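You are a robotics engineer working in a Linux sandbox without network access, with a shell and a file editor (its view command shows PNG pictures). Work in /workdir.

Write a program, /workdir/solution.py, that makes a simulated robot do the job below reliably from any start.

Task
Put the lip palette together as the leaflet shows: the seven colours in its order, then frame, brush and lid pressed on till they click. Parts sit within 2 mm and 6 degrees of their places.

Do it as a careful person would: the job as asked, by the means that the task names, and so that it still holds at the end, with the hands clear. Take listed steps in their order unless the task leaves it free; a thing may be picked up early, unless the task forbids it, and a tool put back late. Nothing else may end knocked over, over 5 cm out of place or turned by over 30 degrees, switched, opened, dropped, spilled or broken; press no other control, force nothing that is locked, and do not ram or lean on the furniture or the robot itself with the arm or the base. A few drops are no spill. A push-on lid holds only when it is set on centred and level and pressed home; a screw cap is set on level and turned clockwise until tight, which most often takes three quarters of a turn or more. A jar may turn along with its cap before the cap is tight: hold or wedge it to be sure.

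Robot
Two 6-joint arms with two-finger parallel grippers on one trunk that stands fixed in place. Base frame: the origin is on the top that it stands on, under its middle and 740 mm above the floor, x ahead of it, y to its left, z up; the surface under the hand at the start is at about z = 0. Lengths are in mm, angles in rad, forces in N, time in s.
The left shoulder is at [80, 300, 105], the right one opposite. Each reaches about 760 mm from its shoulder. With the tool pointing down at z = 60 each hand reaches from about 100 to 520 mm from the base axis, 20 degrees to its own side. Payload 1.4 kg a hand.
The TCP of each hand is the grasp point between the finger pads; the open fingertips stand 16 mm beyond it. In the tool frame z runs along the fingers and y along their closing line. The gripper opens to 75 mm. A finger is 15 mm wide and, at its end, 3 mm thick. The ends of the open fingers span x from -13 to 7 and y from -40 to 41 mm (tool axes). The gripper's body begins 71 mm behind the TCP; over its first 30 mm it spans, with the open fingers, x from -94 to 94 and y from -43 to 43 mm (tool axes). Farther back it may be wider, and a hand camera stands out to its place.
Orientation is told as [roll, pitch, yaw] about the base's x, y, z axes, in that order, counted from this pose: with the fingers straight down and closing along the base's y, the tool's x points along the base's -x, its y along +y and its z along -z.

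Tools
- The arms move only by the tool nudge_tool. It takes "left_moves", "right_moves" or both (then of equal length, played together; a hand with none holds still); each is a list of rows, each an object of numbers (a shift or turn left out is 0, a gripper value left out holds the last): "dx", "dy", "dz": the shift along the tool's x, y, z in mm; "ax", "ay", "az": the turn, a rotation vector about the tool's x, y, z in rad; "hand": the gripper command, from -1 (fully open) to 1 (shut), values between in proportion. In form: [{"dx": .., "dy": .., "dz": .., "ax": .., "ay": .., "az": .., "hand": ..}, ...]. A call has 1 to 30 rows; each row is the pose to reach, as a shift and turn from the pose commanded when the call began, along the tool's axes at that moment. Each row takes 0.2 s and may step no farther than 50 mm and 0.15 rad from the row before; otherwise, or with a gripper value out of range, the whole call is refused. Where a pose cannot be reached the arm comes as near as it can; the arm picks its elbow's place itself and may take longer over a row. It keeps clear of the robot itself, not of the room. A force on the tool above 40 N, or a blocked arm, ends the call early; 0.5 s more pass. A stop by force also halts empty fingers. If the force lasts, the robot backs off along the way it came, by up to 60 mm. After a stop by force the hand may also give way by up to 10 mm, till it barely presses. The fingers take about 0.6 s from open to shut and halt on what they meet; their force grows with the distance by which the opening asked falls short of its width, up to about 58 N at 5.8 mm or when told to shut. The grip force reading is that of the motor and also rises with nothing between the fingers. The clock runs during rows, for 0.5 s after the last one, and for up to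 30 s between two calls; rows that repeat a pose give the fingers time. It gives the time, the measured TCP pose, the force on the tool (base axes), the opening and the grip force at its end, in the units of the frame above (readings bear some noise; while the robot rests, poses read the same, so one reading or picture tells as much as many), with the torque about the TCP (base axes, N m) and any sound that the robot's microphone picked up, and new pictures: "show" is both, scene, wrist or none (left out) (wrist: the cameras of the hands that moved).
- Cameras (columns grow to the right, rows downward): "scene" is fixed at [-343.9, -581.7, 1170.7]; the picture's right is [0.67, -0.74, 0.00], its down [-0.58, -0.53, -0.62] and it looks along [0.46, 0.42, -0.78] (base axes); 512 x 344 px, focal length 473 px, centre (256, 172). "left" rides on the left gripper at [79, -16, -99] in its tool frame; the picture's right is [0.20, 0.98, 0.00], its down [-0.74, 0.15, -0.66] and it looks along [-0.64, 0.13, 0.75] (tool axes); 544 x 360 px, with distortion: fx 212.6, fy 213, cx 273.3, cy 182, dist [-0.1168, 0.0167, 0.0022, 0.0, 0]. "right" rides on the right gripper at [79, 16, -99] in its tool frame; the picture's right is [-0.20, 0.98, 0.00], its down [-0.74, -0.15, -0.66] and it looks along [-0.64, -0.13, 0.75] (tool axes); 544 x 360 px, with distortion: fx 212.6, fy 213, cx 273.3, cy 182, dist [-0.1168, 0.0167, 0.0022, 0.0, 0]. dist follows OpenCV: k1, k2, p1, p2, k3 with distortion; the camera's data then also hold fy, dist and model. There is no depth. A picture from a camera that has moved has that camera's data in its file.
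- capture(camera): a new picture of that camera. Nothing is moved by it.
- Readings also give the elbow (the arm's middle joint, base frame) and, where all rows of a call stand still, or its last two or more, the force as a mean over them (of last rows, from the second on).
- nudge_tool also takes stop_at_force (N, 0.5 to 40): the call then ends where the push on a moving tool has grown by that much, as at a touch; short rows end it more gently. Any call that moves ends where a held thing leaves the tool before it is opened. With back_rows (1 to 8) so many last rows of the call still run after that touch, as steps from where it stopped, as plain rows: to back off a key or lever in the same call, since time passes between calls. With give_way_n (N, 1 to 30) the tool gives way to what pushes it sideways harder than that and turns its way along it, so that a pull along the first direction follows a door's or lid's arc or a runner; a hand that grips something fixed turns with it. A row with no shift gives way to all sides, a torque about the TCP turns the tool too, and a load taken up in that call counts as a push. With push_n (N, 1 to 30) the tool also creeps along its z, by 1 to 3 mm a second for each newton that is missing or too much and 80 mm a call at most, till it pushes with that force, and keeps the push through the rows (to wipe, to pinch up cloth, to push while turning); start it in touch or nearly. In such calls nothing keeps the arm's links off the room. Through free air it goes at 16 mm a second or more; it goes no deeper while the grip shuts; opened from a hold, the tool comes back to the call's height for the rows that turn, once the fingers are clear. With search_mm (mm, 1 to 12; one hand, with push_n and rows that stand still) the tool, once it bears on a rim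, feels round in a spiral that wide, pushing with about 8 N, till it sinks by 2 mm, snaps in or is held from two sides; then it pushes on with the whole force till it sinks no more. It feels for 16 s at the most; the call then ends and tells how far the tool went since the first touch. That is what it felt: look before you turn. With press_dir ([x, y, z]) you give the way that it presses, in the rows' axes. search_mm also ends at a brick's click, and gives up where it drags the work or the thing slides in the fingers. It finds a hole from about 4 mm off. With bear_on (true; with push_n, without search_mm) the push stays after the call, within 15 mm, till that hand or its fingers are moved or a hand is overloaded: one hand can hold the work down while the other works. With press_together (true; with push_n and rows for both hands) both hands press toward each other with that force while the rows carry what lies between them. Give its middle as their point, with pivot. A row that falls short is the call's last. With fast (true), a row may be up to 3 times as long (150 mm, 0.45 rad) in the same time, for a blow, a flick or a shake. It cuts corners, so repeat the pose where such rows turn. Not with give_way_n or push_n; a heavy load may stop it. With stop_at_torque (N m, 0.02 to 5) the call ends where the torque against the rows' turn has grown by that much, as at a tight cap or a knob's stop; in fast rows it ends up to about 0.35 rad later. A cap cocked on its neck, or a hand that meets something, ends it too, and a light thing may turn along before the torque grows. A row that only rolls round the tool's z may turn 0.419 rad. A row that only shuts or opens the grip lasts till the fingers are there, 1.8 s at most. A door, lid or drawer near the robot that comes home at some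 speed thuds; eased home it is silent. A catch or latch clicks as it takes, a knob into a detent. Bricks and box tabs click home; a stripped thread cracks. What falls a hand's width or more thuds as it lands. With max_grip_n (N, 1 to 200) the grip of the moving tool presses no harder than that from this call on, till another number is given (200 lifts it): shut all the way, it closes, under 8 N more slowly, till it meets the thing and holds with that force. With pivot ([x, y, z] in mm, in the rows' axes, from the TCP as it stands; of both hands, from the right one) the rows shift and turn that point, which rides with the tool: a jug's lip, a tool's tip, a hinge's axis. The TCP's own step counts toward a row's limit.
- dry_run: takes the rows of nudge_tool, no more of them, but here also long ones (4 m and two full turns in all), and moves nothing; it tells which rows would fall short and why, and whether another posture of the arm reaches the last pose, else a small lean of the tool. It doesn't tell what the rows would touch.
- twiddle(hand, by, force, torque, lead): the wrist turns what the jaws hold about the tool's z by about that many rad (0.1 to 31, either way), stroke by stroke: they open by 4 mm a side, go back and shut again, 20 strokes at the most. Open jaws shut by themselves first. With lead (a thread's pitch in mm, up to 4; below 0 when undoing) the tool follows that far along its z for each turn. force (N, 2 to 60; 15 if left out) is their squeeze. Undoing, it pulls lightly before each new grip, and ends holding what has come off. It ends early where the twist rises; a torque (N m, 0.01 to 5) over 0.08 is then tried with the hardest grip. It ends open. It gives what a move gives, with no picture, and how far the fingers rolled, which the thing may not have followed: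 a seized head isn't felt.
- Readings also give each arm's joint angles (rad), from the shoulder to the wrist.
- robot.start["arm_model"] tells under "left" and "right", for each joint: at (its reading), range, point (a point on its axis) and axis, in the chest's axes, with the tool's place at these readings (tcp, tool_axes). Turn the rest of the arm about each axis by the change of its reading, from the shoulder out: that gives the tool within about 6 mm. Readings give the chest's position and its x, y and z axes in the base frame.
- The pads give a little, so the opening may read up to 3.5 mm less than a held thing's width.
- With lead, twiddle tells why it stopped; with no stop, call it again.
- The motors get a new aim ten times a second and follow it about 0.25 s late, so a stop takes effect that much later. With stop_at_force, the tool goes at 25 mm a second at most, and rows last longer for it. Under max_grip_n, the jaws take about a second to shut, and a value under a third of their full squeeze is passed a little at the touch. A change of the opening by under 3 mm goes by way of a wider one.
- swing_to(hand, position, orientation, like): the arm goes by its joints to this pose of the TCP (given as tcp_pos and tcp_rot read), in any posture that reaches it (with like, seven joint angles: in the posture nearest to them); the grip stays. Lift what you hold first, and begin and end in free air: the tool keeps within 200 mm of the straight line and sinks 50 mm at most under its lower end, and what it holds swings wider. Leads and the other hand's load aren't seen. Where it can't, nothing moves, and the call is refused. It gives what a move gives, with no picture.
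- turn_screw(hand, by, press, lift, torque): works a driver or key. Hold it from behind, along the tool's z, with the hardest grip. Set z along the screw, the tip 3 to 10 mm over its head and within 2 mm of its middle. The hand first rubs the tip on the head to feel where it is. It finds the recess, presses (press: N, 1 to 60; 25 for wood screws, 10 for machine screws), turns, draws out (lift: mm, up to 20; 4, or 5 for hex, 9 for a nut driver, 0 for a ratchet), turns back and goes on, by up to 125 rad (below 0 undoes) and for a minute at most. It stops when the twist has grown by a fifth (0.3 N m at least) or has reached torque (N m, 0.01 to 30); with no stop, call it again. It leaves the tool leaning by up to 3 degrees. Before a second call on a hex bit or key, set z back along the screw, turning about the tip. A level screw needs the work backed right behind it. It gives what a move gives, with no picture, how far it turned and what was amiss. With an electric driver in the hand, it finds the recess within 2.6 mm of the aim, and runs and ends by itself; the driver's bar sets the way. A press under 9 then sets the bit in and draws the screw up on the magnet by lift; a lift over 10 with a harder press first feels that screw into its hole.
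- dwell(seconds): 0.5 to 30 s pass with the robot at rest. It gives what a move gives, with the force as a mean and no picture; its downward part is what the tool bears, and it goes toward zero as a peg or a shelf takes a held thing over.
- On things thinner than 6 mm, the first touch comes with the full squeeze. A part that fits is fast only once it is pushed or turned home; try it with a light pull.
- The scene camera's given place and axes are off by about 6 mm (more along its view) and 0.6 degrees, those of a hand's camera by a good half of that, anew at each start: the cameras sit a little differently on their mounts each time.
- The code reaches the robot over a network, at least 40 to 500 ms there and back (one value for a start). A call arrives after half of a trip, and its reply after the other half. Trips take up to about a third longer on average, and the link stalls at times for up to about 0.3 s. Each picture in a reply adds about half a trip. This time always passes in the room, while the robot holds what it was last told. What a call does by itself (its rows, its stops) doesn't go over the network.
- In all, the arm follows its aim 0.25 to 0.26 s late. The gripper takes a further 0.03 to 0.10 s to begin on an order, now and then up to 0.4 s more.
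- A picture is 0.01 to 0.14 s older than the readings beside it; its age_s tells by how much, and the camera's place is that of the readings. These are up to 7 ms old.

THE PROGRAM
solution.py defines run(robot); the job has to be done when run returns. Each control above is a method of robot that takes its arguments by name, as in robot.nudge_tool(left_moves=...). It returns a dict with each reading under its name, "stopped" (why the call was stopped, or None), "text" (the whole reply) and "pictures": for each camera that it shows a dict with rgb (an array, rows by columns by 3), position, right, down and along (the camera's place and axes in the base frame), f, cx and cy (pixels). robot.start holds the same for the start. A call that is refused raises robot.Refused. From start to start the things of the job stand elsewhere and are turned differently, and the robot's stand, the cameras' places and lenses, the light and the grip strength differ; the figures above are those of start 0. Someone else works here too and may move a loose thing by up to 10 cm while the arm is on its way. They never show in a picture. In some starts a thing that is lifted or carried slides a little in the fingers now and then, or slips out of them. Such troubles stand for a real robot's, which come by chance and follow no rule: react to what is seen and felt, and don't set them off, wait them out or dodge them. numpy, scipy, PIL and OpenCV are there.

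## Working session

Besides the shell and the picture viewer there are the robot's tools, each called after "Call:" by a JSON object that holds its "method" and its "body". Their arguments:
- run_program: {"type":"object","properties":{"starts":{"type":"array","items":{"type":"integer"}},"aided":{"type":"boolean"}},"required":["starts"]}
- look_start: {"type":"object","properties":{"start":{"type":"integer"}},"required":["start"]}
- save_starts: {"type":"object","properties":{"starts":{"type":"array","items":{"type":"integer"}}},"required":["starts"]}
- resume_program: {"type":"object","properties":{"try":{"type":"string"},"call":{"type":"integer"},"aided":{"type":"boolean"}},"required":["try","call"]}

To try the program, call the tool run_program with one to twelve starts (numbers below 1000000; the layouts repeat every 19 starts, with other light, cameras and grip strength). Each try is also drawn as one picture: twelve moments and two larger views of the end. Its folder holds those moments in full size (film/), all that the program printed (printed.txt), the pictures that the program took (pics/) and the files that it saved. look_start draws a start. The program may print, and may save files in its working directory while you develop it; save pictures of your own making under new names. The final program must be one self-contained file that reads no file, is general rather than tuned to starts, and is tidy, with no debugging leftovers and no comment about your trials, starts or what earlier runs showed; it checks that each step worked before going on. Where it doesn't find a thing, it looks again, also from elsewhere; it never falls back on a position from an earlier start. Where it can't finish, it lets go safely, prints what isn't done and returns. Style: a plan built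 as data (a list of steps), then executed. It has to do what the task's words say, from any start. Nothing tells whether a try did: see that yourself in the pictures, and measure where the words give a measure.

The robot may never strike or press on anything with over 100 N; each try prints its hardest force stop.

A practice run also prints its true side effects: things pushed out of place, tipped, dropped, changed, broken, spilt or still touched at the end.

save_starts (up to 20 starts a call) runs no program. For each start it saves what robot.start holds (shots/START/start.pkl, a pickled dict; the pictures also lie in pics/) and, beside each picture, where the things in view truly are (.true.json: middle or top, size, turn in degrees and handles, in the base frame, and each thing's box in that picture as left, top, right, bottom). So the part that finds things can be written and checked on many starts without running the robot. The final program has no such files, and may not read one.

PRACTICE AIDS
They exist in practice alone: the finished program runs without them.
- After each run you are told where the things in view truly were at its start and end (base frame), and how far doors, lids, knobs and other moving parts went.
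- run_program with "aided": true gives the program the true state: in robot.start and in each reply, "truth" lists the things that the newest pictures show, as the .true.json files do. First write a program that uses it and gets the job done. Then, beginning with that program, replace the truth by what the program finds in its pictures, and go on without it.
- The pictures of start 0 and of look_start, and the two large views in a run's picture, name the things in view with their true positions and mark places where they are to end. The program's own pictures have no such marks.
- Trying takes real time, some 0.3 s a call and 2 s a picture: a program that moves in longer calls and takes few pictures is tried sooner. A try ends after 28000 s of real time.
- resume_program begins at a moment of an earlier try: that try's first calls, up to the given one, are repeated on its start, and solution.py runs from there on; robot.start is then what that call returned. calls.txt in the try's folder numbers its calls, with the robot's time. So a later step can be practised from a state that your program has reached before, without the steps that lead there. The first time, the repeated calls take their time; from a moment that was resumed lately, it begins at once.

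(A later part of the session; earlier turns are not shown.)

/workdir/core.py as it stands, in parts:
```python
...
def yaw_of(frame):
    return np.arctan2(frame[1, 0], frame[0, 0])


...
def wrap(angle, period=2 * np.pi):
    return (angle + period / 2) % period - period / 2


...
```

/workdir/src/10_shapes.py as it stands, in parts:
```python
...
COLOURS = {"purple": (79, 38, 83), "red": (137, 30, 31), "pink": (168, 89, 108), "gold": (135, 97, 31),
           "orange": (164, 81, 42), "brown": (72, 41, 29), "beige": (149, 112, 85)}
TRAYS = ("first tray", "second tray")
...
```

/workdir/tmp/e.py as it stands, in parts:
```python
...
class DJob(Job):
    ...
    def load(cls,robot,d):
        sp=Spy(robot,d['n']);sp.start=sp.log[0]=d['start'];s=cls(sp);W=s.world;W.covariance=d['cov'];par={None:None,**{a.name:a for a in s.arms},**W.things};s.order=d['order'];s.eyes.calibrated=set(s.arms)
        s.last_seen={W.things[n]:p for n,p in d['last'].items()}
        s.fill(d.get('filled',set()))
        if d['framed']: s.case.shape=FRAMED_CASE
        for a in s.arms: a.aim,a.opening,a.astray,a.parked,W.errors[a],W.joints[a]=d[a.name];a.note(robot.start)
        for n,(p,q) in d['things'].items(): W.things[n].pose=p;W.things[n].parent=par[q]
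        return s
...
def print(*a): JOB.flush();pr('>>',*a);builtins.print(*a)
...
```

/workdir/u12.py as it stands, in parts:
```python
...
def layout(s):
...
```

```bash
cd /workdir && cat src/70_job.py; cat dbg.py mk.sh build.sh
```

```text
# ---------------------------------------------------------------- the job

# Places of the left tool (x, y, z, yaw, pitch) from which its camera takes in its half of the table.
TOUR = [(330, 280, 140, 0, 0), (330, 90, 130, -0.2, -0.25), (260, -10, 130, -1.4, 0), (260, 150, 140, -1.57, 0),
        (260, 330, 140, -1.4, 0), (260, 470, 140, 1.4, 0), PARK]
SECOND_TOUR = [(250, 180, 135, -0.5, 0), (190, 100, 130, -1.9, 0), (340, 130, 125, -1.2, 0), (240, 300, 135, 0, 0),
               (330, 400, 130, 0.5, 0), (200, 380, 130, 1.7, 0), (200, 230, 130, -1.8, 0), (300, 540, 125, 1.1, 0),
               (150, 560, 130, 1.7, 0)]
COVER_SEATS = {"frame": [flat(0, 0, 5)], "brush": [flat(0, -17.5, 24, yaw) for yaw in (0, np.pi)],
               "lid": [flat(0, 0, 15, yaw) for yaw in (0, np.pi)]}
# Where to try a part again, in the case's axes, when it has not gone in.
SECOND_TRIES = {"brush": [(0, 0), (2.5, 0), (-2.5, 0), (0, 1.5), (0, -1.5), (5, 0), (-5, 0)],
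                None: [(0, 0), (0, 0), (2, 0), (-2, 0), (0, 2), (0, -2)]}
ATTEMPTS = 9


def pan_seats(well):
    return [flat(well_x(well), WELL_Y, 5, yaw) for yaw in (0, np.pi)]


def raised(frame, height):
    return flat(z=height) @ frame


class Job(Rig):
    """The steps of the job. Each may be called again after a Trouble, and goes on from what it finds."""

    def __init__(self, robot):
        super().__init__(robot)
        self.things, self.case = self.world.things, self.world.things["case"]
        self.views, self.order, self.last_seen, self.filled = [], None, {}, set()

    # ------------------------------------------------------------ looking

    def tour(self, places):
        return [(arm, mirrored(arm, *place)) for arm in self.arms for place in places
                if arm.side > 0 or place[1] < 450]

    def vantages(self, point):
        """Tool poses from which a hand camera has that point of the table in full view."""
        arms = sorted(self.arms, key=lambda arm: np.linalg.norm(point[:2] - arm.points[0, :2]))
        for arm, swing in product(arms, (0, 1.1, -1.1)):
            away = point[:2] - arm.points[0, :2]
            yaw = np.arctan2(away[1], away[0]) + swing
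            away = away - 25 * np.array([np.cos(yaw), np.sin(yaw)])
            if np.linalg.norm(away) < 560:
                spot = arm.points[0, :2] + unit(away) * np.clip(np.linalg.norm(away), 170, 350)
                yield arm, tool_pose(*spot, 120, yaw)

    def landmarks(self, view, *but):
        """Follows the things that lie about, which keeps the arm's errors known."""
        self.eyes.follow(view, [thing for thing in self.world.known()
                                if thing not in but and thing.parent is None])

    def glance(self, arm, target):
        """A picture from that tool pose, or None if the arm cannot get there."""
        try:
            view = self.travel(arm, target, True)
        except Unreachable:
            return None
        self.landmarks(view)
        return view

    def forget(self, thing):
        self.last_seen[thing] = self.world.where(thing)[:3, 3]
        thing.pose = thing.parent = None

    def seek(self, thing):
        """Looks for a thing whose place is not known: round its last place, then all over."""
        near = self.last_seen.get(thing)
        rounds = [(self.vantages(near), near)] if near is not None else []
        for places, centre in rounds + [(self.tour(SECOND_TOUR), None), (self.tour(TOUR), None)]:
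            for arm, target in places:
                if thing.pose is not None:
                    return
                view = self.glance(arm, target)
                self.eyes.discover([view] if view else [], [thing], centre)
        require(thing.pose is not None, f"the {thing.name} is nowhere to be seen")

    def sight(self, view, thing, *but):
        """Makes sure of a lying thing's place in a picture. Gives how far it has been moved."""
        before = self.world.where(thing)
        self.landmarks(view, thing, *but)
        if not self.eyes.confirm(view, thing):
            self.forget(thing)
            raise Trouble(f"the {thing.name} is not where it was")
        ends = [apply(frame, foot_points(thing.shape)[[0, -1]]) for frame in (before, self.world.where(thing))]
        return np.linalg.norm(ends[0] - ends[1], axis=1).max()

    # ------------------------------------------------------------ handling

    def holds(self, arm, thing):
        """Whether the fingers are as far apart as that thing is wide."""
        width = 2 * np.abs(thing.pose[1, :2]) @ thing.shape.half
        return abs(arm.width + 1 - width) < 3.5

    def check_hold(self, view, thing):
        require(self.holds(view.arm, thing), f"the {thing.name} is not between the fingers")
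        self.eyes.follow_held(view, thing)

    def pick(self, thing, arm, grip):
        def above(height):
            return raised(self.world.where(thing) @ grip.tool, height)

        arm.opening = 75
        require(self.sight(self.travel(arm, above(45), True), thing) < 20, f"the {thing.name} has been moved")
        arm.opening = min(grip.width + FINGER_ROOM, 75)
        view = self.move(arm, above(min(thing.shape.height - GRIP_PLACES[thing.name][0] + 7, 18)), True)
        require(self.sight(view, thing) < 12, f"the {thing.name} has been moved")
        self.move(arm, above(0), stride=4)
        require(self.tool(arm)[2, 3] < above(3.5)[2, 3], f"the fingers did not get down round the {thing.name}")
        self.grip(arm, 0, max_grip_n=25 if thing.name in COLOURS else 40)
        self.world.gripped(thing, arm)
        require(self.holds(arm, thing), f"the fingers did not take the {thing.name}")
        view = self.move(arm, raised(self.tool(arm), 26), True)
        self.check_hold(view, thing)
        self.landmarks(view)

    def let_go(self, arm):
        """Opens the fingers, lifts them clear, and gives the picture from there."""
        self.grip(arm, min(arm.width + 13, 75))
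        return self.move(arm, raised(self.tool(arm), 28), True)

    def set_down(self, thing, spot):
        arm = thing.parent
        view = self.travel(arm, raised(spot @ inverse(thing.pose), 24), True)
        self.landmarks(view)
        self.check_hold(view, thing)
        self.move(arm, raised(spot @ inverse(thing.pose), -5), stride=3)
        self.world.hand_over(thing, None, (1.5, 1.5, 3, 0.1, 0.1, 0.04))
        self.world.rest(thing, spot[2, 3], 0.5)
        self.sight(self.let_go(arm), thing)

    def fetch(self, thing, seats):
        """Gets the thing into a hand that can bring it to one of its seats, and gives that seat."""
        for _ in range(4):
            if thing.parent is None:
                self.seek(self.case)
                self.seek(thing)
                leg, direct = choose_leg(self.world, thing, seats)
                require(leg.arm is not None, f"no hand can take the {thing.name}")
                self.pick(thing, leg.arm, leg.grip)
                if not direct:
                    self.set_down(thing, leg.goal)
                    continue
            if self.case.pose is not None:
                costs = held_costs(self.world, thing, self.world.where(self.case) @ np.array(seats), True)
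                if costs.min() < np.inf and self.world.doubt(thing) < 1.5:
                    return seats[costs.argmin()]
                self.put_aside(thing)
            else:
                self.seek(self.case)
        raise Trouble(f"the {thing.name} cannot be brought to the case")

    def put_aside(self, thing):
        spots = free_spots(self.world, thing)
        spots = np.r_[spots, spots @ flat(yaw=np.pi)]
        costs = held_costs(self.world, thing, spots, False)
        costs += np.linalg.norm(spots[:, :2, 3] - self.world.where(thing)[:2, 3], axis=1) / 100
        require(costs.min() < np.inf, f"there is no place to put the {thing.name} down")
        self.set_down(thing, spots[costs.argmin()])

    def over(self, thing, seat, height, x=0.0, y=0.0):
        """The tool pose that holds the thing so far over its seat, shifted along the case's axes."""
        return self.world.where(self.case) @ flat(x, y, height) @ seat @ inverse(thing.pose)

    def over_seat(self, thing, seat):
        """How high the thing is over its seat."""
        return self.world.where(thing)[2, 3] - (self.world.where(self.case) @ seat)[2, 3]

    def aim(self, view, thing):
        """Takes in a picture of the case from the hand that holds the thing."""
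        self.check_hold(view, thing)
        require(self.sight(view, self.case) < 15, "the case has been moved")

    # ------------------------------------------------------------ steps

    def survey(self):
        """Finds all the things."""
        views = [self.eyes.take(arm, self.robot.start["pictures"][arm.name]) for arm in self.arms if not self.views]
        self.views += views
        self.views += filter(None, (self.glance(arm, target) for arm, target in self.tour(TOUR)))
        things = [self.things[name] for name in (*TRAYS, "case", "frame", "leaflet", "brush", "lid", *COLOURS)]
        self.eyes.discover(self.views, things)
        for arm in self.arms:
            self.world.moved(arm, arm.joints)
        for thing in things[len(TRAYS):]:
            self.seek(thing)

    def read_leaflet(self):
        """Reads the order of the colours."""
        leaflet = self.things["leaflet"]
        drawing = apply(self.world.where(leaflet), (150, 30, 0))
        places = [(arm, tool_pose(*(drawing[:2] - (back, aside)), 115, np.arctan2(aside, back + 80), -0.25))
                  for (back, aside), arm in product(((190, 0), (220, 90), (220, -90), (250, 0)),
                                                    self.arms[::1 if drawing[1] > 0 else -1])]
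        for view in chain(self.views, (self.glance(*place) for place in places)):
            if view is not None:
                self.order = read_order(view, self.world.expect(view, self.world.place(leaflet))[0] @ PAGE)
            if self.order:
                return
        self.forget(leaflet)
        self.seek(leaflet)
        raise Trouble("the leaflet is not legible")

    def lay(self, well):
        """Lays into a well the pan that the leaflet shows there."""
        pan, views = self.things[self.order[well]], []
        if well not in self.filled:
            arm = self.lower_into_well(pan, pan_seats(well))
            self.forget(pan)
            self.fill(self.filled | {well})
            views.append(self.let_go(arm))
        self.check_wells({well}, views)

    def lower_into_well(self, pan, seats):
        """Lowers a pan till its height tells that it is in, and gives the arm that holds it."""
        seat = self.fetch(pan, seats)
        arm = pan.parent
        self.aim(self.travel(arm, self.over(pan, seat, 24), True), pan)
        for x, y in SECOND_TRIES[None]:
            self.aim(self.move(arm, self.over(pan, seat, 9, x, y), True), pan)
            self.move(arm, self.over(pan, seat, -2.5, x, y), stride=3)
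            if self.over_seat(pan, seat) < 2 and self.holds(arm, pan):
                return arm
        self.put_aside(pan)
        raise Trouble(f"the {pan.name} pan does not go into its well")

    def fill(self, wells):
        """From now on the pans in these wells count as part of the case."""
        self.filled, self.case.shape = wells, case_shape(wells)

    def check_wells(self, wells, views=()):
        """Makes sure that each of these wells shows its colour; one that does not counts as empty."""
        self.seek(self.case)
        middle = apply(self.world.where(self.case), (well_x(np.mean(list(wells))), WELL_Y, 0))
        for view in chain(views, islice(filter(None, starmap(self.glance, self.vantages(middle))), 3)):
            if self.case not in view.seen:
                self.sight(view, self.case)
            case = self.world.expect(view, self.world.place(self.case))[0]
            wells = {well for well in wells if not shows_pan(view, case @ pan_seats(well)[0], self.order[well])}
            if not wells:
                return
        self.fill(self.filled - wells)
        raise Trouble(f"the {self.order[min(wells)]} pan does not sit in its well")

    def check_pans(self):
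        """Looks the row of pans over before it is covered."""
        for well in sorted(set(range(7)) - self.filled):
            self.lay(well)
        self.check_wells(self.filled)

    def press_on(self, name):
        """Sets the frame, the brush or the lid on the case and presses till it clicks."""
        thing = self.things[name]
        seat = self.fetch(thing, COVER_SEATS[name])
        arm = thing.parent
        for x, y in SECOND_TRIES.get(name, SECOND_TRIES[None]):
            aside = min((-62, 62), key=lambda y: reach_cost(self.world, arm, self.over(thing, seat, 20, 0, y)))
            aside = 0 if name == "brush" else aside
            self.aim(self.travel(arm, self.over(thing, seat, 26, 0, aside), True), thing)
            self.aim(self.move(arm, self.over(thing, seat, 20 if aside else 10, 0, aside), True), thing)
            if aside:
                self.check_hold(self.move(arm, self.over(thing, seat, 20, x, y), True), thing)
            self.heard = ""
            for depth in (2, 7, 13, 19, 25):
                self.move(arm, self.over(thing, seat, -depth, x, y), stride=3)
                if "snap" in self.heard or "click" in self.heard:
                    return self.leave_on(thing)
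            self.move(arm, self.over(thing, seat, 20, x, y))
        raise Trouble(f"the {name} does not click home")

    def leave_on(self, thing):
        """Lets go of a part that has clicked home; from now on it counts as part of the case."""
        arm, self.case.shape = thing.parent, FRAMED_CASE
        self.forget(thing)
        self.world.loosen(self.case, (1.5, 1.5, 0, 0, 0, 0.01))
        with suppress(Trouble):
            self.move(arm, self.tool(arm))
            self.grip(arm, min(arm.width + 14, 75))
            self.move(arm, raised(self.tool(arm), 30))

    def withdraw(self):
        """Takes the hands clear."""
        for arm in self.arms:
            arm.opening = 75
            if not arm.parked:
                self.park(arm)

    def recover(self):
        """After a Trouble: notes what has left the fingers, and lifts the hands."""
        for arm in self.arms:
            thing = self.held(arm)
            if thing is not None and not self.holds(arm, thing):
                self.forget(thing)
            with suppress(Trouble):
                if self.held(arm) is None and arm.width < 70:
                    self.grip(arm, max(arm.opening, min(arm.width + 14, 75)))
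                if self.tool(arm)[2, 3] < 60:
                    self.play(arm, self.line(arm, raised(self.tool(arm), 35), 8))

    def give_up(self):
        for arm in self.arms:
            with suppress(Trouble):
                if self.held(arm) is not None:
                    self.put_aside(self.held(arm))
        with suppress(Trouble):
            self.withdraw()


PLAN = [("survey",), ("read_leaflet",), *(("lay", well) for well in range(7)), ("check_pans",),
        *(("press_on", name) for name in ("frame", "brush", "lid")), ("withdraw",)]


def carry_out(job, action, *arguments):
    for _ in range(ATTEMPTS):
        try:
            getattr(job, action)(*arguments)
            return True
        except Trouble as trouble:
            print(f"{action}: {trouble}")
            job.recover()
    return False


def run(robot):
    job = Job(robot)
    for index, step in enumerate(PLAN):
        if not carry_out(job, *step):
            job.give_up()
            print("Not done:", ", ".join(" ".join(map(str, step)) for step in PLAN[index:]))
            return
    print("The palette is put together.")
# development wrapper: logs calls, fits and (aided) truth; never feeds truth to the program
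import pickle,time,traceback
np.set_printoptions(precision=1,suppress=True,linewidth=220)
TN={'palette case':'case','palette frame':'frame','lip brush':'brush','clear palette lid':'lid','cover tray':'first tray','refill tray':'second tray','palette leaflet':'leaflet',**{c+' colour pan':c for c in COLOURS}}
def tposes(tr):
    T={TN[t['name']]:flat(*t['centre'][:2],t['centre'][2] if 'brush' in t['name'] else t['foot_top_z'][0],np.radians(t['yaw'])) for t in tr if t['name'] in TN}
    return T
OUT=open('out.txt','w')
import builtins
def pr(*a): builtins.print(*a,file=OUT,flush=True)
class Spy:
    def __init__(s,r,n=0): s.r=r;s.start=r.start;s.Refused=r.Refused;s.log=[r.start]+[{}]*n;s.truth={};s.fresh=set();s.take(r.start)
    def take(s,r):
        s.fresh=set()
        for t in r.get('truth',[]):
            if t['name'] in TN: s.truth[TN[t['name']]]=t;s.fresh.add(TN[t['name']])
    def __getattr__(s,n):
        def f(**k):
            r=getattr(s.r,n)(**k);s.log.append(dict(r,call=(n,k)));s.take(r);return r
        return f
class DEyes(Eyes):
    def kind(s,t): return t.name=='case' and (t.shape is FRAMED_CASE or set(s.job.filled))
    def take(s,a,p):
        v=super().take(a,p);v.i=len(s.job.robot.log)-1;v.rec=s.job.robot.log[-1].setdefault('fits',[]) if v.i else [];s.job.robot.log[-1]['toolcam']=s.world.expect(v,s.world.tool(a,a.joints))[0];return v
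    def fit(s,v,t,*k):
        guess=s.world.expect(v,s.world.place(t))[0];g,m=super().fit(v,t,*k)
        if g and g.count>=14 and (not k or m>=25):
            if not k: v.rec.append((t.name,s.kind(t),g.pose,guess,m<25))
            if m>=25 or t.name==s.job.focus or t.name=='case': s.job.fits.append('%s%s:%.2f/%d%s%s'%('~' if k else '' if m<25 else '!',t.name[:3],g.quality,g.count,'/m%.0f'%m if 8<m<1e9 else '','/c%.0f'%off_colour(v,t,g) if off_colour(v,t,g)>8 else ''))
        return g,m
    def follow_held(s,v,t):
        old=t.pose;super().follow_held(v,t);d=step_between(old,t.pose)
        if np.linalg.norm(d[:3])>.8 or np.linalg.norm(d[3:])>.02: s.job.fits.append('SLID%s'%np.r_[d[:3],np.degrees(d[3:])])
    def adopt(s,t,g):
        old=s.world.where(t)[:3,3] if t.pose is not None else None
        super().adopt(t,g);g.view.rec.append((t.name,s.kind(t),g.fit.pose,g.fit.pose,True));pr('   ADOPT',t.name,'v',g.view.i,'q%.2f n%d m%.0f'%(g.fit.quality,g.fit.count,g.fit.merit),old,'->',s.world.where(t)[:3,3],np.degrees(yaw_of(s.world.where(t))).round(),s.job.robot.truth.get(t.name,{}).get('centre'),s.job.robot.truth.get(t.name,{}).get('yaw'))
class DJob(Job):
    def __init__(s,r):
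        super().__init__(r);s.eyes=DEyes(s.world);s.eyes.job=s;s.fits=[];s.focus=None;s.pending=None
    def flush(s):
        if s.pending: pr(s.pending,*s.fits,s.cmp());s.pending=None;s.fits=[]
    def cmp(s):
        raw=s.robot.truth;T=tposes(raw.values());W=s.world;n=s.focus
        if n not in T or 'case' not in T: return ''
        o='| T'+('' if n in s.robot.fresh else '?')+' %s %d t%d'%(T[n][:3,3].astype(int),raw[n]['yaw'],raw[n]['tilt']);t=W.things[n]
        c=inverse(T['case'])@T[n];near=np.linalg.norm(c[:2,3])<130
        if near: o+=' inC %s'%c[:2,3]
        if t.pose is not None:
            e=W.where(t)
            if near and s.case.pose is not None: ec=inverse(W.where(s.case))@e;o+=' dC %s %.1f'%(ec[:3,3]-c[:3,3],np.degrees(wrap(yaw_of(ec)-yaw_of(c),np.pi)))
            else: o+=' d %s %.1f'%(e[:3,3]-T[n][:3,3],np.degrees(wrap(yaw_of(e)-yaw_of(T[n]),np.pi)))
        return o
    def note(s,a,r):
        super().note(a,r);n,k=s.robot.log[-1]['call']
        s.pending=' '.join(map(str,[len(s.robot.log)-1,a.name[0],n[:2]+('P' if r.get('pictures') else ''),s.tool(a)[:3,3],'Fz%.0f'%a.force[2],'w%.0f'%a.width,'STOP '+r['stopped'][:110] if r['stopped'] else '',*[l[:150] for l in r['text'].split('\n') if not l.startswith(('left_','right_','time','chest','stopped')) and 'joints allow' not in l and l]]))
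    def play(s,*a,**k): s.flush();return super().play(*a,**k)
    def align(s,*a,**k): s.flush();return super().align(*a,**k)
    def fetch(s,t,seats): s.flush();s.focus=t.name;return super().fetch(t,seats)
    def pick(s,t,a,g): s.flush();pr('   PICK',t.name,a.name,'lean %.2f'%(np.pi-tilt_of(g.tool)),'w',g.width);return super().pick(t,a,g)
    def set_down(s,t,p): s.flush();pr('   SETDOWN',p[:3,3]);return super().set_down(t,p)
    def over_seat(s,t,seat): r=super().over_seat(t,seat);s.fits.append('OVER%.1f'%r);return r
    def check_pans(s): s.flush();s.focus='all';return super().check_pans()
    def state(s):
        W=s.world
        return dict(start=s.robot.start,n=len(s.robot.log)-1,cov=W.covariance.copy(),order=s.order,filled=s.filled,framed=s.case.shape is FRAMED_CASE,last={t.name:p for t,p in s.last_seen.items()},things={t.name:(t.pose,t.parent and t.parent.name) for t in W.known()},**{a.name:(a.aim,a.opening,a.astray,a.parked,W.errors[a].copy(),W.joints[a]) for a in s.arms})
    @classmethod
    def load(cls,robot,d):
        sp=Spy(robot,d['n']);sp.start=sp.log[0]=d['start'];s=cls(sp);W=s.world;W.covariance=d['cov'];par={None:None,**{a.name:a for a in s.arms},**W.things};s.order=d['order'];s.eyes.calibrated=set(s.arms)
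        s.last_seen={W.things[n]:p for n,p in d['last'].items()}
        s.fill(d.get('filled',set()))
        if d['framed']: s.case.shape=FRAMED_CASE
        for a in s.arms: a.aim,a.opening,a.astray,a.parked,W.errors[a],W.joints[a]=d[a.name];a.note(robot.start)
        for n,(p,q) in d['things'].items(): W.things[n].pose=p;W.things[n].parent=par[q]
        return s
import builtins
def print(*a): JOB.flush();pr('>>',*a);builtins.print(*a)
def run(robot):
    global JOB
    first=0
    if RESUME: first=RESUME[1];job=DJob.load(robot,pickle.load(open('/workdir/runs/%s/states.pkl'%RESUME[0],'rb'))[first])
    else: job=DJob(Spy(robot))
    JOB=job;S={};t0=time.time()
    try:
        for i,step in enumerate(PLAN):
            if i<first or i in SKIP: continue
            job.flush();S[i]=job.state();pr('== step',i,step,'after call',len(job.robot.log)-1,'t%.0f'%(time.time()-t0),job.order if i==2 else '')
            if not carry_out(job,*step): job.give_up();print('Not done:',step);break
        else: print('The palette is put together.')
    except Exception: pr(traceback.format_exc());raise
    finally:
        job.flush();pr('end t%.0f'%(time.time()-t0));pickle.dump(S,open('states.pkl','wb'))
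        for r in job.robot.log:
            for p in r.get('pictures',{}).values(): p['rgb']=np.asarray(p['rgb'],np.uint8)
        pickle.dump(job.robot.log,open('log.pkl','wb'))
#!/bin/bash
# mk.sh ["('run',step)"] ["skip set"] -> debug build
cd /workdir; (cat dbg.py; echo "RESUME=${1:-None};SKIP=${2:-()}") > tmp/e.py; ./build.sh tmp/e.py
#!/bin/bash
cd /workdir; python3 - "$@" <<'P'
import glob,sys
s='\n\n'.join(open(f).read() for f in sorted(glob.glob('src/*.py')))
open('core.py','w').write(s)
if len(sys.argv)>1: s+='\n\n'+open(sys.argv[1]).read()
open('solution.py','w').write(s)
P
```

```bash
cd /workdir && cat u12.py lab.py sm.py ed.py crop.py w4.py; ls runs; ls tmp | head -80
```

```text
from lab import *
import json
def layout(s):
    T={}
    for c in('scene','left','right'):
        for t in json.load(open('shots/%d/pics/000_%s.true.json'%(s,c)))['things']:
            n=TN[t['name']];T[n]=flat(*t['centre'][:2],t['centre'][2] if n=='brush' else t['foot_top_z'][0],np.radians(t['yaw']))
    for r in TRUTH:
        if r.endswith('start%d'%s): T.update(truth(r))
    if 'leaflet' in T: T['leaflet']=T['leaflet']@flat(0,-96)
    return T
SEATS={**{c:[flat(well_x(i),6,5,y) for y in(0,np.pi)] for i,c in enumerate(COLOURS)},'frame':[flat(0,0,4)],'brush':[flat(0,-17,21,y) for y in(0,np.pi)],'lid':[flat(0,0,13,y) for y in(0,np.pi)]}
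if __name__=='__main__':
  for s in range(19):
    st=pickle.load(open('shots/%d/start.pkl'%s,'rb'));W=World([Arm(st,h) for h in('left','right')]);T=layout(s)
    for n,p in T.items(): W.put(W.things[n],p,[1]*6)
    o=[];t0=time.time()
    for n,seats in SEATS.items():
        t=W.things[n]
        if t.pose is None: o.append(n[:3]+'?');continue
        d=n[:3]
        for k in range(3):
            leg,fin=choose_leg(W,t,seats)
            if leg.arm is None: d+=' NONE';break
            d+=' %s%.1f'%(leg.arm.name[0],leg.cost);lean=np.arccos(-leg.grip.tool[2,2])
            if lean>.2: d+='(%.1f)'%lean
            W.put(t,leg.goal,[1]*6,W.things['case'] if fin else None)
            if fin: break
        o.append(d)
    print(s,'|'.join(o),round(time.time()-t0),flush=True)
from core import *
import pickle,time
np.set_printoptions(precision=3,suppress=True,linewidth=200)
TN={'palette case':'case','palette frame':'frame','lip brush':'brush','clear palette lid':'lid','cover tray':'first tray','refill tray':'second tray','palette leaflet':'leaflet',**{c+' colour pan':c for c in COLOURS}}
TRUTH=pickle.load(open('/workdir/tmp/truth.pkl','rb'))
def truth(run):
    o={}
    for n,(c,y,z) in TRUTH[run].items():
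        n=TN[n]; zz=z[0]
        if n=='brush': zz=19
        o[n]=flat(c[0],c[1],zz,np.radians(y))
    return o
def load(run):
    L=pickle.load(open(run+'/log.pkl','rb'))
    arms={h:Chain(L[0],h) for h in('left','right')}
    V=[]
    for i,r in enumerate(L):
        for h,p in r.get('pictures',{}).items():
            if h!='scene':
                v=View(p,arms[h],arms[h].read(r),r[h+'_width']);v.i=i;V.append(v)
    return L,arms,V
def draw(v,items,sc=2,hid=False):
    im=np.clip(v.rgb,0,255).astype(np.uint8)
    if hid: im=im.copy();im[v.hidden>0,0]=160
    im=cv2.resize(im,None,fx=sc,fy=sc,interpolation=cv2.INTER_CUBIC)
    for shape,fr,col,*bl in items:
        _,px,seen=v.edge_points(shape,fr,*bl)
        for p in px[seen]: cv2.circle(im,tuple(int(a) for a in ((p+.5)*sc-.5)*16),16 if sc>2 else 12,col,-1,cv2.LINE_AA,4)
    return im[::-1,::-1]
def save(n,im): cv2.imwrite(n,np.ascontiguousarray(im[...,::-1]))
def tile(ims,cols):
    h=max(i.shape[0] for i in ims);w=max(i.shape[1] for i in ims)
    M=np.zeros((h*((len(ims)+cols-1)//cols),w*cols,3),np.uint8)
    for k,i in enumerate(ims): M[k//cols*h:k//cols*h+i.shape[0],k%cols*w:k%cols*w+i.shape[1]]=i
    return M
def prep(W,v):
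    a=v.arm;W.moved(a,v.joints);pl=W.tool(a,v.joints)
    if v.i==0:
        g,r,c=W.expect(v,pl);f=v.locate(finger_shape(a.camera_side,v.width),g,c+np.eye(6)*1e-8);W.take_in(v,pl,f)
    v.hide_gripper(W.expect(v,W.tool(a,v.joints))[0])
def calibrated(run,verbose=False,names=None):
    L,arms,V=load(run);W=World(list(arms.values()));tr=truth(run)
    for n,t in W.things.items():
        if n in tr: W.put(t,tr[n],[.4,.4,.3 if n!='brush' else 1.5,.002,.002,.006])
    for v in V:
        if v.width<70: continue
        prep(W,v);v.fits={};out=[]
        for n in names or ('case','frame')+TRAYS+tuple(COLOURS)+('lid','brush'):
            t=W.things[n];g,r,c=W.expect(v,W.place(t))
            if np.linalg.norm(g[:3,3])>(420 if n not in COLOURS else 330): continue
            f=v.locate(t.shape,g,c,W.blockers(v,t))
            if f is None or f.count<14: continue
            e=step_between(g,f.pose)+f.step;m=e@np.linalg.solve(c+f.covariance,e)
            ok=f.quality>.4 and m<25 and f.merit>3
            out.append('%s q%.2f n%d m%.0f%s'%(n[:6],f.quality,f.count,m,'' if ok else ' X'))
            if ok: W.take_in(v,W.place(t),f);v.fits[n]=f
        v.cam=W.camera(v.arm,v.joints)[0]
        if verbose: print(v.i,v.arm.name,'|'.join(out))
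    return W,[v for v in V if v.width>70],tr
import glob
_L={}
def getview(run,i):
    run=glob.glob('/workdir/runs/%s*'%run)[0]
    if run not in _L:
        if len(_L)>1: _L.clear()
        L=pickle.load(open(run+'/log.pkl','rb'));_L[run]=L,{h:Chain(L[0],h) for h in('left','right')}
    L,arms=_L[run];r=L[i];(h,p),=[x for x in r['pictures'].items() if x[0]!='scene'];v=View(p,arms[h],arms[h].read(r),r[h+'_width']);v.hide_gripper(r['toolcam']);v.i=i
    v.F={n:(FRAMED_CASE if fr is True else case_shape(fr) if fr else SHAPES[n],p,g,ok) for n,fr,p,g,ok in r.get('fits',[])}
    return v
def fitted(run,name):
    run=glob.glob('/workdir/runs/%s*'%run)[0];L=pickle.load(open(run+'/log.pkl','rb'))
    return [i for i,r in enumerate(L) if any(f[0]==name for f in r.get('fits',[]))]
# sm.py runprefix : compact summary of each run dir
import glob,sys,re
for d in sorted(glob.glob('/workdir/runs/%s*'%sys.argv[1])):
    try: T=open(d+'/out.txt').read().split('\n')
    except OSError: print(d,'no out.txt');continue
    o=[];step=0;call=0
    for l in T:
        m=re.match(r'(\d+) [lr] ',l)
        if m: call=int(m[1])
        if l.startswith('== step'): step=int(l.split()[2]);o.append('\n  [%d@%d]'%(step,call) if step in(2,9) else '[%d]'%step)
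        elif l.startswith('>>'): o.append('\n    %d %s\n   '%(call,l[:140]))
        elif 'ADOPT' in l and step>0: o.append('ADOPT-%s@%d'%(l.split()[1],call))
        elif 'SETDOWN' in l: o.append('relay@%d'%call)
        elif 'PICK' in l and ' 0.00' not in l: o.append('lean'+l.split()[4])
        elif l.startswith(('end','Trace','  File')) or 'Error' in l: o.append(l[:120])
        if m:
            o+=re.findall(r'OVER(\S+)',l)
            for s in re.findall(r'SLID\[([^\]]*)\]',l): o.append('slid@%d(%s)'%(call,','.join(s.split()[i] for i in(0,2,4))))
            if 'heard' in l: o.append('%s@%d/%s'%(re.findall(r'heard: (\w+)',l)[0],call,re.findall(r'Fz(\S+)',l)[0]))
            if 'STOP' in l: o.append('STOP@%d'%call)
            if '!cas' in l and step>0: o.append('!cas@%d'%call)
    print(d.split('/')[-1],' '.join(o))
def sub(f,a,b):
    f=[p for p in __import__('glob').glob('/workdir/src/%s*'%f)][0] if not f.endswith('.py') else f
    s=open(f).read();assert s.count(a)==1,(f,a,s.count(a));open(f,'w').write(s.replace(a,b))
def between(f,a,b,new):
    f=[p for p in __import__('glob').glob('/workdir/src/%s*'%f)][0] if not f.endswith('.py') else f
    s=open(f).read();assert s.count(a)==1,(f,a,s.count(a));i=s.index(a);j=s.index(b,i+1) if b else len(s);open(f,'w').write(s[:i]+new+s[j:])
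# crop.py run "calls" names scale x0,y0,x1,y1 (in upright picture px) cols [g]
from lab import *
import sys,glob
run=glob.glob('runs/%s*'%sys.argv[1])[0];L=pickle.load(open(run+'/log.pkl','rb'));sc=float(sys.argv[4])
names=sys.argv[3].split(',');x0,y0,x1,y1=[int(float(a)*sc) for a in sys.argv[5].split(',')]
arms={h:Chain(L[0],h) for h in('left','right')};ims=[]
for i in eval(sys.argv[2]):
    r=L[i]
    for h,p in r.get('pictures',{}).items():
        if h=='scene': continue
        v=View(p,arms[h],arms[h].read(r),r[h+'_width'])
        if 'toolcam' in r: v.hide_gripper(r['toolcam'])
        F={n:(FRAMED_CASE if fr is True else case_shape(fr) if fr else SHAPES[n],p,g,ok) for n,fr,p,g,ok in r.get('fits',[])};it=[]
        for n,(s,p,g,ok) in F.items():
            if n in names or 'all' in names:
                it.append((s,p,(0,255,255) if ok else (255,255,0),[(F[m][1],lo,hi) for m in F if m!=n for lo,hi in F[m][0].solids]))
                if len(sys.argv)>7: it.append((s,g,(255,0,255)))
        im=np.ascontiguousarray(draw(v,it,sc)[y0:y1,x0:x1]);cv2.putText(im,str(i),(4,14),0,.5,(255,255,0));ims.append(im)
save('tmp/a.png',tile(ims,int(sys.argv[6]) if len(sys.argv)>6 else 3))
from lab import *
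import re
d=glob.glob('/workdir/runs/022*')[0];R=pickle.load(open(d+'/dry.pkl','rb'))
st=pickle.load(open('runs/018_start0/states.pkl','rb'))[2]['start'];arm=Chain(st,'right')
print(arm.points.round(0),arm.limits.round(2))
rows={}
for op,z,yaw,lean,rs,path,t in R:
    m=re.search(r'short: row (\d+)',t)
    k=int(m[1])-2 if m else None
    rows.setdefault((op,z,lean),[]).append('%5.1f:%s'%(yaw,('%d%s'%(rs[k],'' if 'body' in t else '*')) if m else '<%d'%rs[-1]))
for k,v in rows.items(): print(k,' '.join(v))
002_start1
003_start0
004_start0
005_start0
006_start4
006_start9
007_start0
007_start1
007_start12
007_start13
007_start16
007_start17
007_start3
007_start6
007_start7
008_start0
009_start0
010_start0
011_start0
012_start0
013_start0
014_start0
015_start0
016_start0
017_start0
018_start0
019_start0
020_start0
021_start1
021_start2
021_start3
021_start4
022_start0
Fs.pkl
Ms.pkl
Ms2.pkl
a.png
b.png
c5.pkl
cal_005_start0.pkl
cal_006_start4.pkl
cal_006_start9.pkl
cal_007_start0.pkl
cal_007_start1.pkl
cal_007_start12.pkl
cal_007_start13.pkl
cal_007_start16.pkl
cal_007_start17.pkl
cal_007_start3.pkl
cal_007_start6.pkl
cal_007_start7.pkl
cols.pkl
e.py
fing.pkl
o.txt
r5
scenes.png
scenes0.png
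scenes1.png
scenes2.png
scenes3.png
scenes4.png
src_ctx2
src_ctx3
sv_006_start4.pkl
sv_006_start9.pkl
sv_007_start0.pkl
sv_007_start1.pkl
sv_007_start12.pkl
sv_007_start13.pkl
sv_007_start16.pkl
sv_007_start17.pkl
sv_007_start3.pkl
sv_007_start6.pkl
sv_007_start7.pkl
truth.pkl
```

```bash
cd /workdir && grep -n "body\|short" runs/021_start4/out.txt | cut -c1-330 | head; python3 - <<'P'
import pickle
L=pickle.load(open('runs/021_start4/log.pkl','rb'))
for i,r in enumerate(L):
    if 'body' in r.get('text',''): print(i,[l for l in r['text'].split('\n') if not l.startswith(('left_','right_'))],r.keys());break
for i in (20,21,22,30): print([l for l in L[i]['text'].split('\n') if not l.startswith(('left_','right_'))])
R=pickle.load(open('runs/022_start0/dry.pkl','rb'))
for k in (0,3,20): print(R[k][-1])
print(set(r[-1][:60] for r in R if 'short' not in r[-1]))
P
python3 w4.py; cat e8.py
```

```text
120:90 l nuP [183.2 328.4 112.4] Fz0 w75 STOP stopped in row 17 (left hand): the arm was blocked (arm near the robot's body); the commanded pose is now the  stops so far: 1 | T [168 334   0] 172 t0 d [ 0.6  1.1 -0.4] 0.2
121:>> lay: the left arm was stopped: stopped in row 17 (left hand): the arm was blocked (arm near the robot's body); the commanded pose is now the measured one
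125:93 l nuP [174.9 333.2 108.3] Fz2 w75  left hand out of reach, approached as far as the arm can: row 2 (row 2: the arm would meet the robot's body; short by 4.0 mm and 0.0 rad) stops so far: 1 cas:0.58/144 bro:0.83/45 | T [168 334   0] 172 t0 d [ 0.3  1.  -0.5] 0.3
126:94 l nuP [174.4 333.4 107.7] Fz3 w43  left hand out of reach, approached as far as the arm can: row 1 (row 1: the arm would meet the robot's body; short by 7.0 mm and 0.017 rad) stops so far: 1 cas:0.54/178 bro:0.85/45 | T [168 334   0] 172 t0 d [ 0.1  0.9 -0.6] 0.3
127:95 l nu [169.  334.1  79.1] Fz1 w38  left hand out of reach, approached as far as the arm can: row 8 (row 8: the arm would meet the robot's body; short by 6.0 mm and 0.017 rad) stops so far: 1 | T [168 334   0] 172 t0 d [ 0.1  0.9 -0.6] 0.3
90 ['time: 382.6', "left joints allow a turn about the tool's z of: [0.349, -4.189]", 'chest position: [0.1, 0.0, 105.0]', 'chest axes: [[1.0, 0.0, 0.0], [0.0, 1.0, 0.0], [0.0, 0.0, 1.0]]', 'stops so far: 1', "stopped in row 17 (left hand): the arm was blocked (arm near the robot's body); the commanded pose is now the measured one"] dict_keys(['stopped', 'text', 'time', 'left_tcp_pos', 'left_tcp_rot', 'left_wrist_force', 'left_wrist_torque', 'left_width', 'left_finger_force', 'left_joint angles', 'left_elbow', 'right_tcp_pos', 'right_tcp_rot', 'right_wrist_force', 'right_wrist_torque', 'right_width', 'right_finger_force', 'right_joint angles', 'right_elbow', "left joints allow a turn about the tool's z of", 'chest position', 'chest axes', 'stops so far', 'stopped in row 17 (left hand)', 'truth', 'pictures', 'call'])
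['time: 108.9', "right joints allow a turn about the tool's z of: [1.745, -2.443]", 'chest position: [0.1, 0.0, 105.0]', 'chest axes: [[1.0, 0.0, 0.0], [0.0, 1.0, 0.0], [0.0, 0.0, 1.0]]']
['time: 110.9', "right joints allow a turn about the tool's z of: [1.571, -2.618]", 'chest position: [0.1, 0.0, 105.0]', 'chest axes: [[1.0, 0.0, 0.0], [0.0, 1.0, 0.0], [0.0, 0.0, 1.0]]']
['time: 117.5', "left joints allow a turn about the tool's z of: [2.618, -1.571]", 'chest position: [0.1, 0.0, 105.0]', 'chest axes: [[1.0, 0.0, 0.0], [0.0, 1.0, 0.0], [0.0, 0.0, 1.0]]']
['time: 145.9', "left joints allow a turn about the tool's z of: [0.349, -3.84]", 'chest position: [0.1, 0.0, 105.0]', 'chest axes: [[1.0, 0.0, 0.0], [0.0, 1.0, 0.0], [0.0, 0.0, 1.0]]']
right hand would fall short: row 12, 13, 14, 15, 16, 17, 18, 19, 20, 21, 22, 23, 24, 25, 26, 27, 28 (row 12: the arm would meet the robot's body; short by 7.0 mm and 0.0 rad; no clear posture reaches the last pose from here)
right hand would fall short: row 13, 14, 15, 16, 17, 18, 19, 20, 21, 22, 23, 24, 25, 26, 27, 28 (row 13: the arm would meet the robot's body; short by 9.0 mm and 0.0 rad; no clear posture reaches the last pose from here)
right hand would fall short: row 23, 24, 25, 26, 27, 28 (row 23: the arm would meet the robot's body; short by 4.0 mm and 0.0 rad; no clear posture reaches the last pose from here)
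{'every row is in reach'}
[[  60. -300.   64.]
 [  80. -300.  105.]
 [ 198. -299.  341.]
 [ 450. -297.  356.]
 [ 487. -297.  281.]
 [ 447. -297.  247.]] [[-2.58  3.02]
 [-1.54  2.06]
 [ 0.34  3.05]
 [-1.54  1.54]
 [ 0.03  3.11]
 [-2.06  2.06]]
(75, 20, 0)   0.0:157   0.5:150   1.0:108   1.6:122   1.9:136  -0.5:101  -1.0:108  -1.6:122  -1.9:136
(75, 20, 0.3)   0.0:122   0.5:129   1.0:101   1.6:115   1.9:136  -0.5:80  -1.0:87  -1.6:122  -1.9:129
(75, 20, -0.3)   0.0:192   0.5:171   1.0:122   1.6:129   1.9:136  -0.5:122  -1.0:122  -1.6:129  -1.9:129
(75, 20, 0.6)   0.5:94   1.0:101   1.6:108   1.9:129  -0.5:66  -1.0:73  -1.6:108  -1.9:129
(75, 65, 0)   0.0:136   0.5:129   1.0:108   1.6:122   1.9:129  -0.5:80  -1.0:108  -1.6:122  -1.9:129
(75, 65, 0.3)   0.0:101   0.5:101   1.0:101   1.6:115   1.9:129  -0.5:66  -1.0:94  -1.6:122  -1.9:136
(75, 65, -0.3)   0.0:178   0.5:157   1.0:122   1.6:122   1.9:122  -0.5:94  -1.0:122  -1.6:122  -1.9:122
(75, 65, 0.6)   1.0:87   1.6:115   1.9:129  -1.0:87  -1.6:115  -1.9:129
(75, 120, 0)   0.0:80   0.5:80   1.0:101   1.6:101   1.9:<108  -0.5:80  -1.0:101  -1.6:101  -1.9:108
(75, 120, -0.3)   0.0:108   0.5:73   1.0:101   1.6:<122   1.9:<150  -0.5:73  -1.0:94  -1.6:<122  -1.9:<150
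(75, 120, 0.3)   1.0:101   1.6:<108   1.9:<115  -1.0:101  -1.6:<108  -1.9:<115
(75, 120, 0.6)   1.6:<129   1.9:<122  -1.6:<129  -1.9:<122
(45, 20, 0)   0.0:157   0.5:150   1.0:108   1.6:122   1.9:136  -0.5:101  -1.0:108  -1.6:122  -1.9:136
import re
def run(robot):
    global JOB
    job=JOB=DJob.load(robot,pickle.load(open('/workdir/runs/018_start0/states.pkl','rb'))[2]);arm=job.arms[1];W=job.world
    job.travel(arm,tool_pose(300,-200,110));job.flush();R=[]
    foot=arm.points[0,:2]
    for opening in (75,45):
      arm.opening=opening
      for z in (20,65,120):
        for yaw in (0,.5,1,1.57,1.9,-.5,-1,-1.57,-1.9):
          for lean in (0,.3,.6,-.3):
            if opening==45 and (z!=20 or lean): continue
            rs=np.r_[280,np.arange(220,40,-7)];b=0.0
            path=[arm.solve(tool_pose(*(foot+r*np.array([np.cos(b),np.sin(b)])),z,b+yaw,lean)) for r in rs]
            ok=[arm.slack(j)>0.01 for j in path]+[False];n=ok.index(False)
            if n<3: continue
            mid=joint_line(arm.aim,path[0]);mid=[mid[len(mid)//2]]
            try: t=robot.dry_run(right_moves=arm.rows(mid+path[:n]))['text']
            except robot.Refused as e: t='REFUSED '+str(e)
            R.append((opening,z,yaw,lean,rs[:n],path[:n],t))
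    pickle.dump(R,open('dry.pkl','wb'));arm.opening=45
    for lean in (0,.36,.5,.6,.7,.8,-.5,-.7):
        x=300 if lean>=0 else 400
        job.travel(arm,tool_pose(x,-100,50,0,lean));job.move(arm,tool_pose(x,-100,36,0,lean))
        for z in (22,14,7):
            try: job.move(arm,tool_pose(x,-100,z,0,lean),stride=3)
            except Trouble: break
            T=job.tool(arm);job.fits.append('lean %.2f true %.3f low %.1f'%(lean,np.pi-tilt_of(T),apply(T,hand_points(45))[:,2].min()))
            if arm.force[2]>4.5: break
        job.move(arm,tool_pose(x,-100,50,0,lean))
    job.flush()
```

View /workdir/shots/12/pics/000_scene.png

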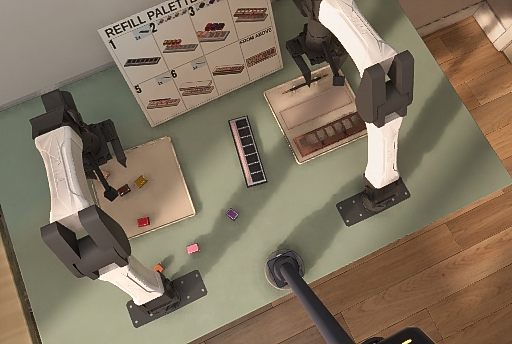

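```bash
cd /workdir && grep "lean" runs/022_start0/out.txt | cut -c1-150; grep -n "PICK brown" -A7 runs/021_start1/out.txt | head -30 | cut -c1-220; python3 - <<'P'
from u12 import *
for s in range(19):
    T=layout(s);o=[]
    for n,p in T.items():
        if n in TRAYS or n=='leaflet': continue
        for sd in(1,-1):
            d=p[:2,3]-(60,300*sd);r=np.linalg.norm(d)
            if r<(175 if n in COLOURS else 260): o.append('%s r%.0f bear%.2f yaw%.2f z%.0f'%(n,r,sd*np.arctan2(d[1],d[0]),wrap(sd*(yaw_of(p)-np.arctan2(d[1],d[0])),np.pi/2 if n in COLOURS else np.pi),p[2,3]))
    print(s,o)
T=layout(1);print({n:(T[n][:3,3],np.degrees(yaw_of(T[n]))) for n in('brown','second tray')})
P
```

```text
24 r nu [ 299.5 -100.6   22.8] Fz-0 w45  lean 0.00 true 0.001 low 7.2 
25 r nu [ 299.6 -100.6   16.5] Fz2 w45  lean 0.00 true 0.000 low 1.0 
26 r nu [ 299.5 -100.2   16.2] Fz6 w45  lean 0.00 true 0.009 low 0.5 
30 r nu [ 299.6 -101.1   21.7] Fz-0 w45  lean 0.36 true 0.358 low 5.1 
31 r nu [301.5 -99.5  18.5] Fz3 w45  lean 0.36 true 0.355 low 1.9 
32 r nu [300.6 -98.9  18. ] Fz4 w45  lean 0.36 true 0.354 low 1.1 
36 r nu [ 300.  -100.1   22.2] Fz-0 w45  lean 0.50 true 0.502 low 5.6 
37 r nu [ 299.5 -100.2   18.2] Fz2 w45  lean 0.50 true 0.496 low 1.7 
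38 r nu [299.4 -99.7  17.9] Fz5 w45  lean 0.50 true 0.503 low 1.3 
42 r nu [ 300.3 -100.8   23.6] Fz0 w45  lean 0.60 true 0.597 low 7.3 
43 r nu [ 299.7 -100.4   17.7] Fz2 w45  lean 0.60 true 0.596 low 1.5 
44 r nu [ 299.6 -100.4   17.5] Fz2 w45  lean 0.60 true 0.604 low 1.3 
48 r nu [ 300.5 -101.    21.4] Fz-1 w45  lean 0.70 true 0.637 low 4.1 
49 r nu [301.4 -99.3  18.5] Fz3 w45  lean 0.70 true 0.641 low 1.3 
50 r nu [301.5 -99.1  17.7] Fz11 w46  lean 0.70 true 0.637 low 0.9 
54 r nu [ 300.9 -100.1   21.9] Fz0 w45  lean 0.80 true 0.662 low 3.1 
55 r nu [302.5 -98.4  19.7] Fz5 w45  lean 0.80 true 0.661 low 1.2 
59 r nu [401.  -98.9  23. ] Fz0 w45  lean -0.50 true 0.501 low 6.2 
60 r nu [399.6 -99.3  18.4] Fz3 w45  lean -0.50 true 0.506 low 1.6 
61 r nu [399.8 -99.9  17.3] Fz5 w45  lean -0.50 true 0.514 low 0.6 
65 r nu [399.8 -99.4  22.1] Fz-0 w45  lean -0.70 true 0.700 low 6.0 
66 r nu [401.2 -98.6  17.4] Fz1 w45  lean -0.70 true 0.708 low 1.4 
67 r nu [400.9 -99.3  16.2] Fz4 w45  lean -0.70 true 0.719 low 0.2 
130:   PICK brown left lean 0.70 w 30.0
131-98 l nu [171.8 261.5  64.3] Fz0 w75  | T? [166 258   0] 32 t0 d [-1.5 -1.4  0. ] -0.1
132-99 l nuP [173.5 262.1  66. ] Fz-1 w75  bro:0.64/38 | T [166 258   0] 32 t0 d [-1.5 -1.2  0. ] -0.1
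133-100 l nuP [173.1 262.6  36.2] Fz-0 w46  bro:0.62/38 | T [166 258   0] 32 t0 d [-1.4 -1.1 -0. ] 0.0
134-101 l nu [174.5 262.2  28. ] Fz6 w45  | T [166 258   0] 32 t0 d [-1.4 -1.1 -0. ] 0.0
135->> lay: the fingers did not get down round the brown
136-102 l nu [175.8 260.3  28.6] Fz7 w58  | T [166 258   0] 32 t0 d [-1.4 -1.1 -0. ] 0.0
137-103 l nu [175.2 259.6  62.5] Fz-1 w59  | T [166 258   0] 32 t0 d [-1.4 -1.1 -0. ] 0.0
138:   PICK brown left lean 0.70 w 30.0
139-104 l nuP [173.4 262.4  64.9] Fz1 w75  bro:0.59/38 | T [166 258   0] 32 t0 d [-1.4 -0.9 -0. ] 0.1
140-105 l nuP [173.4 262.7  35.9] Fz0 w45  bro:0.62/38 | T [166 258   0] 32 t0 d [-1.4 -0.9 -0. ] 0.1
141-106 l nu [173.4 262.9  28. ] Fz7 w45  | T [166 258   0] 32 t0 d [-1.4 -0.9 -0. ] 0.1
142->> lay: the fingers did not get down round the brown
143-107 l nu [174.6 262.   28.4] Fz7 w59  | T [166 258   0] 32 t0 d [-1.4 -0.9 -0. ] 0.1
144-108 l nu [174.  261.9  62.3] Fz-1 w59  | T [166 258   0] 32 t0 d [-1.4 -0.9 -0. ] 0.1
145:   PICK brown left lean 0.70 w 30.0
146-109 l nuP [173.6 262.7  65.6] Fz0 w75  bro:0.63/38 | T [166 258   0] 32 t0 d [-1.3 -0.8 -0.1] 0.1
147-110 l nuP [173.1 262.5  36.1] Fz-0 w46  bro:0.62/38 | T [166 258   0] 32 t0 d [-1.3 -0.8 -0.1] 0.1
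148-111 l nu [173.8 263.2  27.7] Fz8 w45  | T [166 258   0] 32 t0 d [-1.3 -0.8 -0.1] 0.1
149->> lay: the fingers did not get down round the brown
150-112 l nu [173.6 262.7  27.9] Fz6 w59  | T [166 258   0] 32 t0 d [-1.3 -0.8 -0.1] 0.1
151-113 l nu [173.4 262.5  61.6] Fz-0 w59  | T [166 258   0] 32 t0 d [-1.3 -0.8 -0.1] 0.1
152:   PICK brown left lean 0.70 w 30.0
153-114 l nuP [173.8 263.1  65.5] Fz0 w75  bro:0.65/38 | T [166 258   0] 32 t0 d [-1.3 -0.9 -0.1] 0.1
154-115 l nuP [173.5 262.5  36.1] Fz1 w45  bro:0.62/38 | T [166 258   0] 32 t0 d [-1.3 -0.9 -0.1] 0.1
155-116 l nu [174.1 263.   27.7] Fz7 w45  | T [166 258   0] 32 t0 d [-1.3 -0.9 -0.1] 0.1
156->> lay: the fingers did not get down round the brown
157-117 l nu [175.4 262.1  28.2] Fz8 w58  | T [166 258   0] 32 t0 d [-1.3 -0.9 -0.1] 0.1
158-118 l nu [174.8 261.8  62.7] Fz-1 w58  | T [166 258   0] 32 t0 d [-1.3 -0.9 -0.1] 0.1
159:   PICK brown left lean 0.70 w 30.0
0 ['orange r171 bear-0.85 yaw-0.54 z0', 'frame r216 bear0.08 yaw-1.55 z5']
1 ['frame r217 bear0.13 yaw1.26 z5', 'red r152 bear-0.86 yaw0.28 z0', 'brown r114 bear-0.38 yaw-0.64 z0']
2 ['frame r240 bear-0.83 yaw0.86 z0']
3 ['purple r157 bear1.21 yaw-0.67 z0']
4 ['case r257 bear-0.12 yaw-1.45 z0', 'orange r158 bear0.61 yaw0.33 z0', 'brown r113 bear0.30 yaw-0.44 z0', 'frame r184 bear-0.94 yaw-1.49 z0']
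5 ['orange r153 bear0.13 yaw0.74 z0', 'brown r126 bear-0.42 yaw0.51 z0', 'frame r226 bear0.03 yaw1.56 z5']
6 ['beige r169 bear0.16 yaw-0.32 z0', 'frame r232 bear-0.96 yaw-0.99 z0']
7 ['case r204 bear-0.56 yaw0.35 z0', 'frame r230 bear0.43 yaw1.14 z5']
8 ['brown r139 bear-0.74 yaw0.36 z0', 'frame r212 bear-0.06 yaw-1.53 z5']
9 ['beige r138 bear-0.86 yaw0.50 z0', 'red r154 bear0.41 yaw0.36 z5', 'frame r187 bear-0.45 yaw-1.01 z5']
10 ['frame r167 bear-0.27 yaw-1.18 z5', 'lid r252 bear-0.14 yaw-1.31 z5']
11 ['frame r173 bear0.15 yaw1.38 z5']
12 ['orange r74 bear-0.07 yaw0.45 z0', 'pink r138 bear-0.90 yaw0.76 z0', 'frame r217 bear-0.09 yaw-1.46 z5']
13 ['frame r192 bear-0.57 yaw0.28 z0']
14 ['frame r219 bear-0.13 yaw-1.43 z5']
15 ['red r143 bear-0.13 yaw-0.47 z5', 'frame r175 bear-0.33 yaw-1.22 z5']
16 ['beige r98 bear0.52 yaw0.23 z0', 'red r175 bear-0.18 yaw-0.48 z0', 'brown r140 bear1.36 yaw0.13 z0']
17 ['beige r149 bear0.57 yaw0.42 z0']
18 ['frame r216 bear0.04 yaw1.53 z5']
{'brown': (array([166., 258.,   0.]), np.float64(32.0)), 'second tray': (array([354., 248.,   0.]), np.float64(-93.0))}
```

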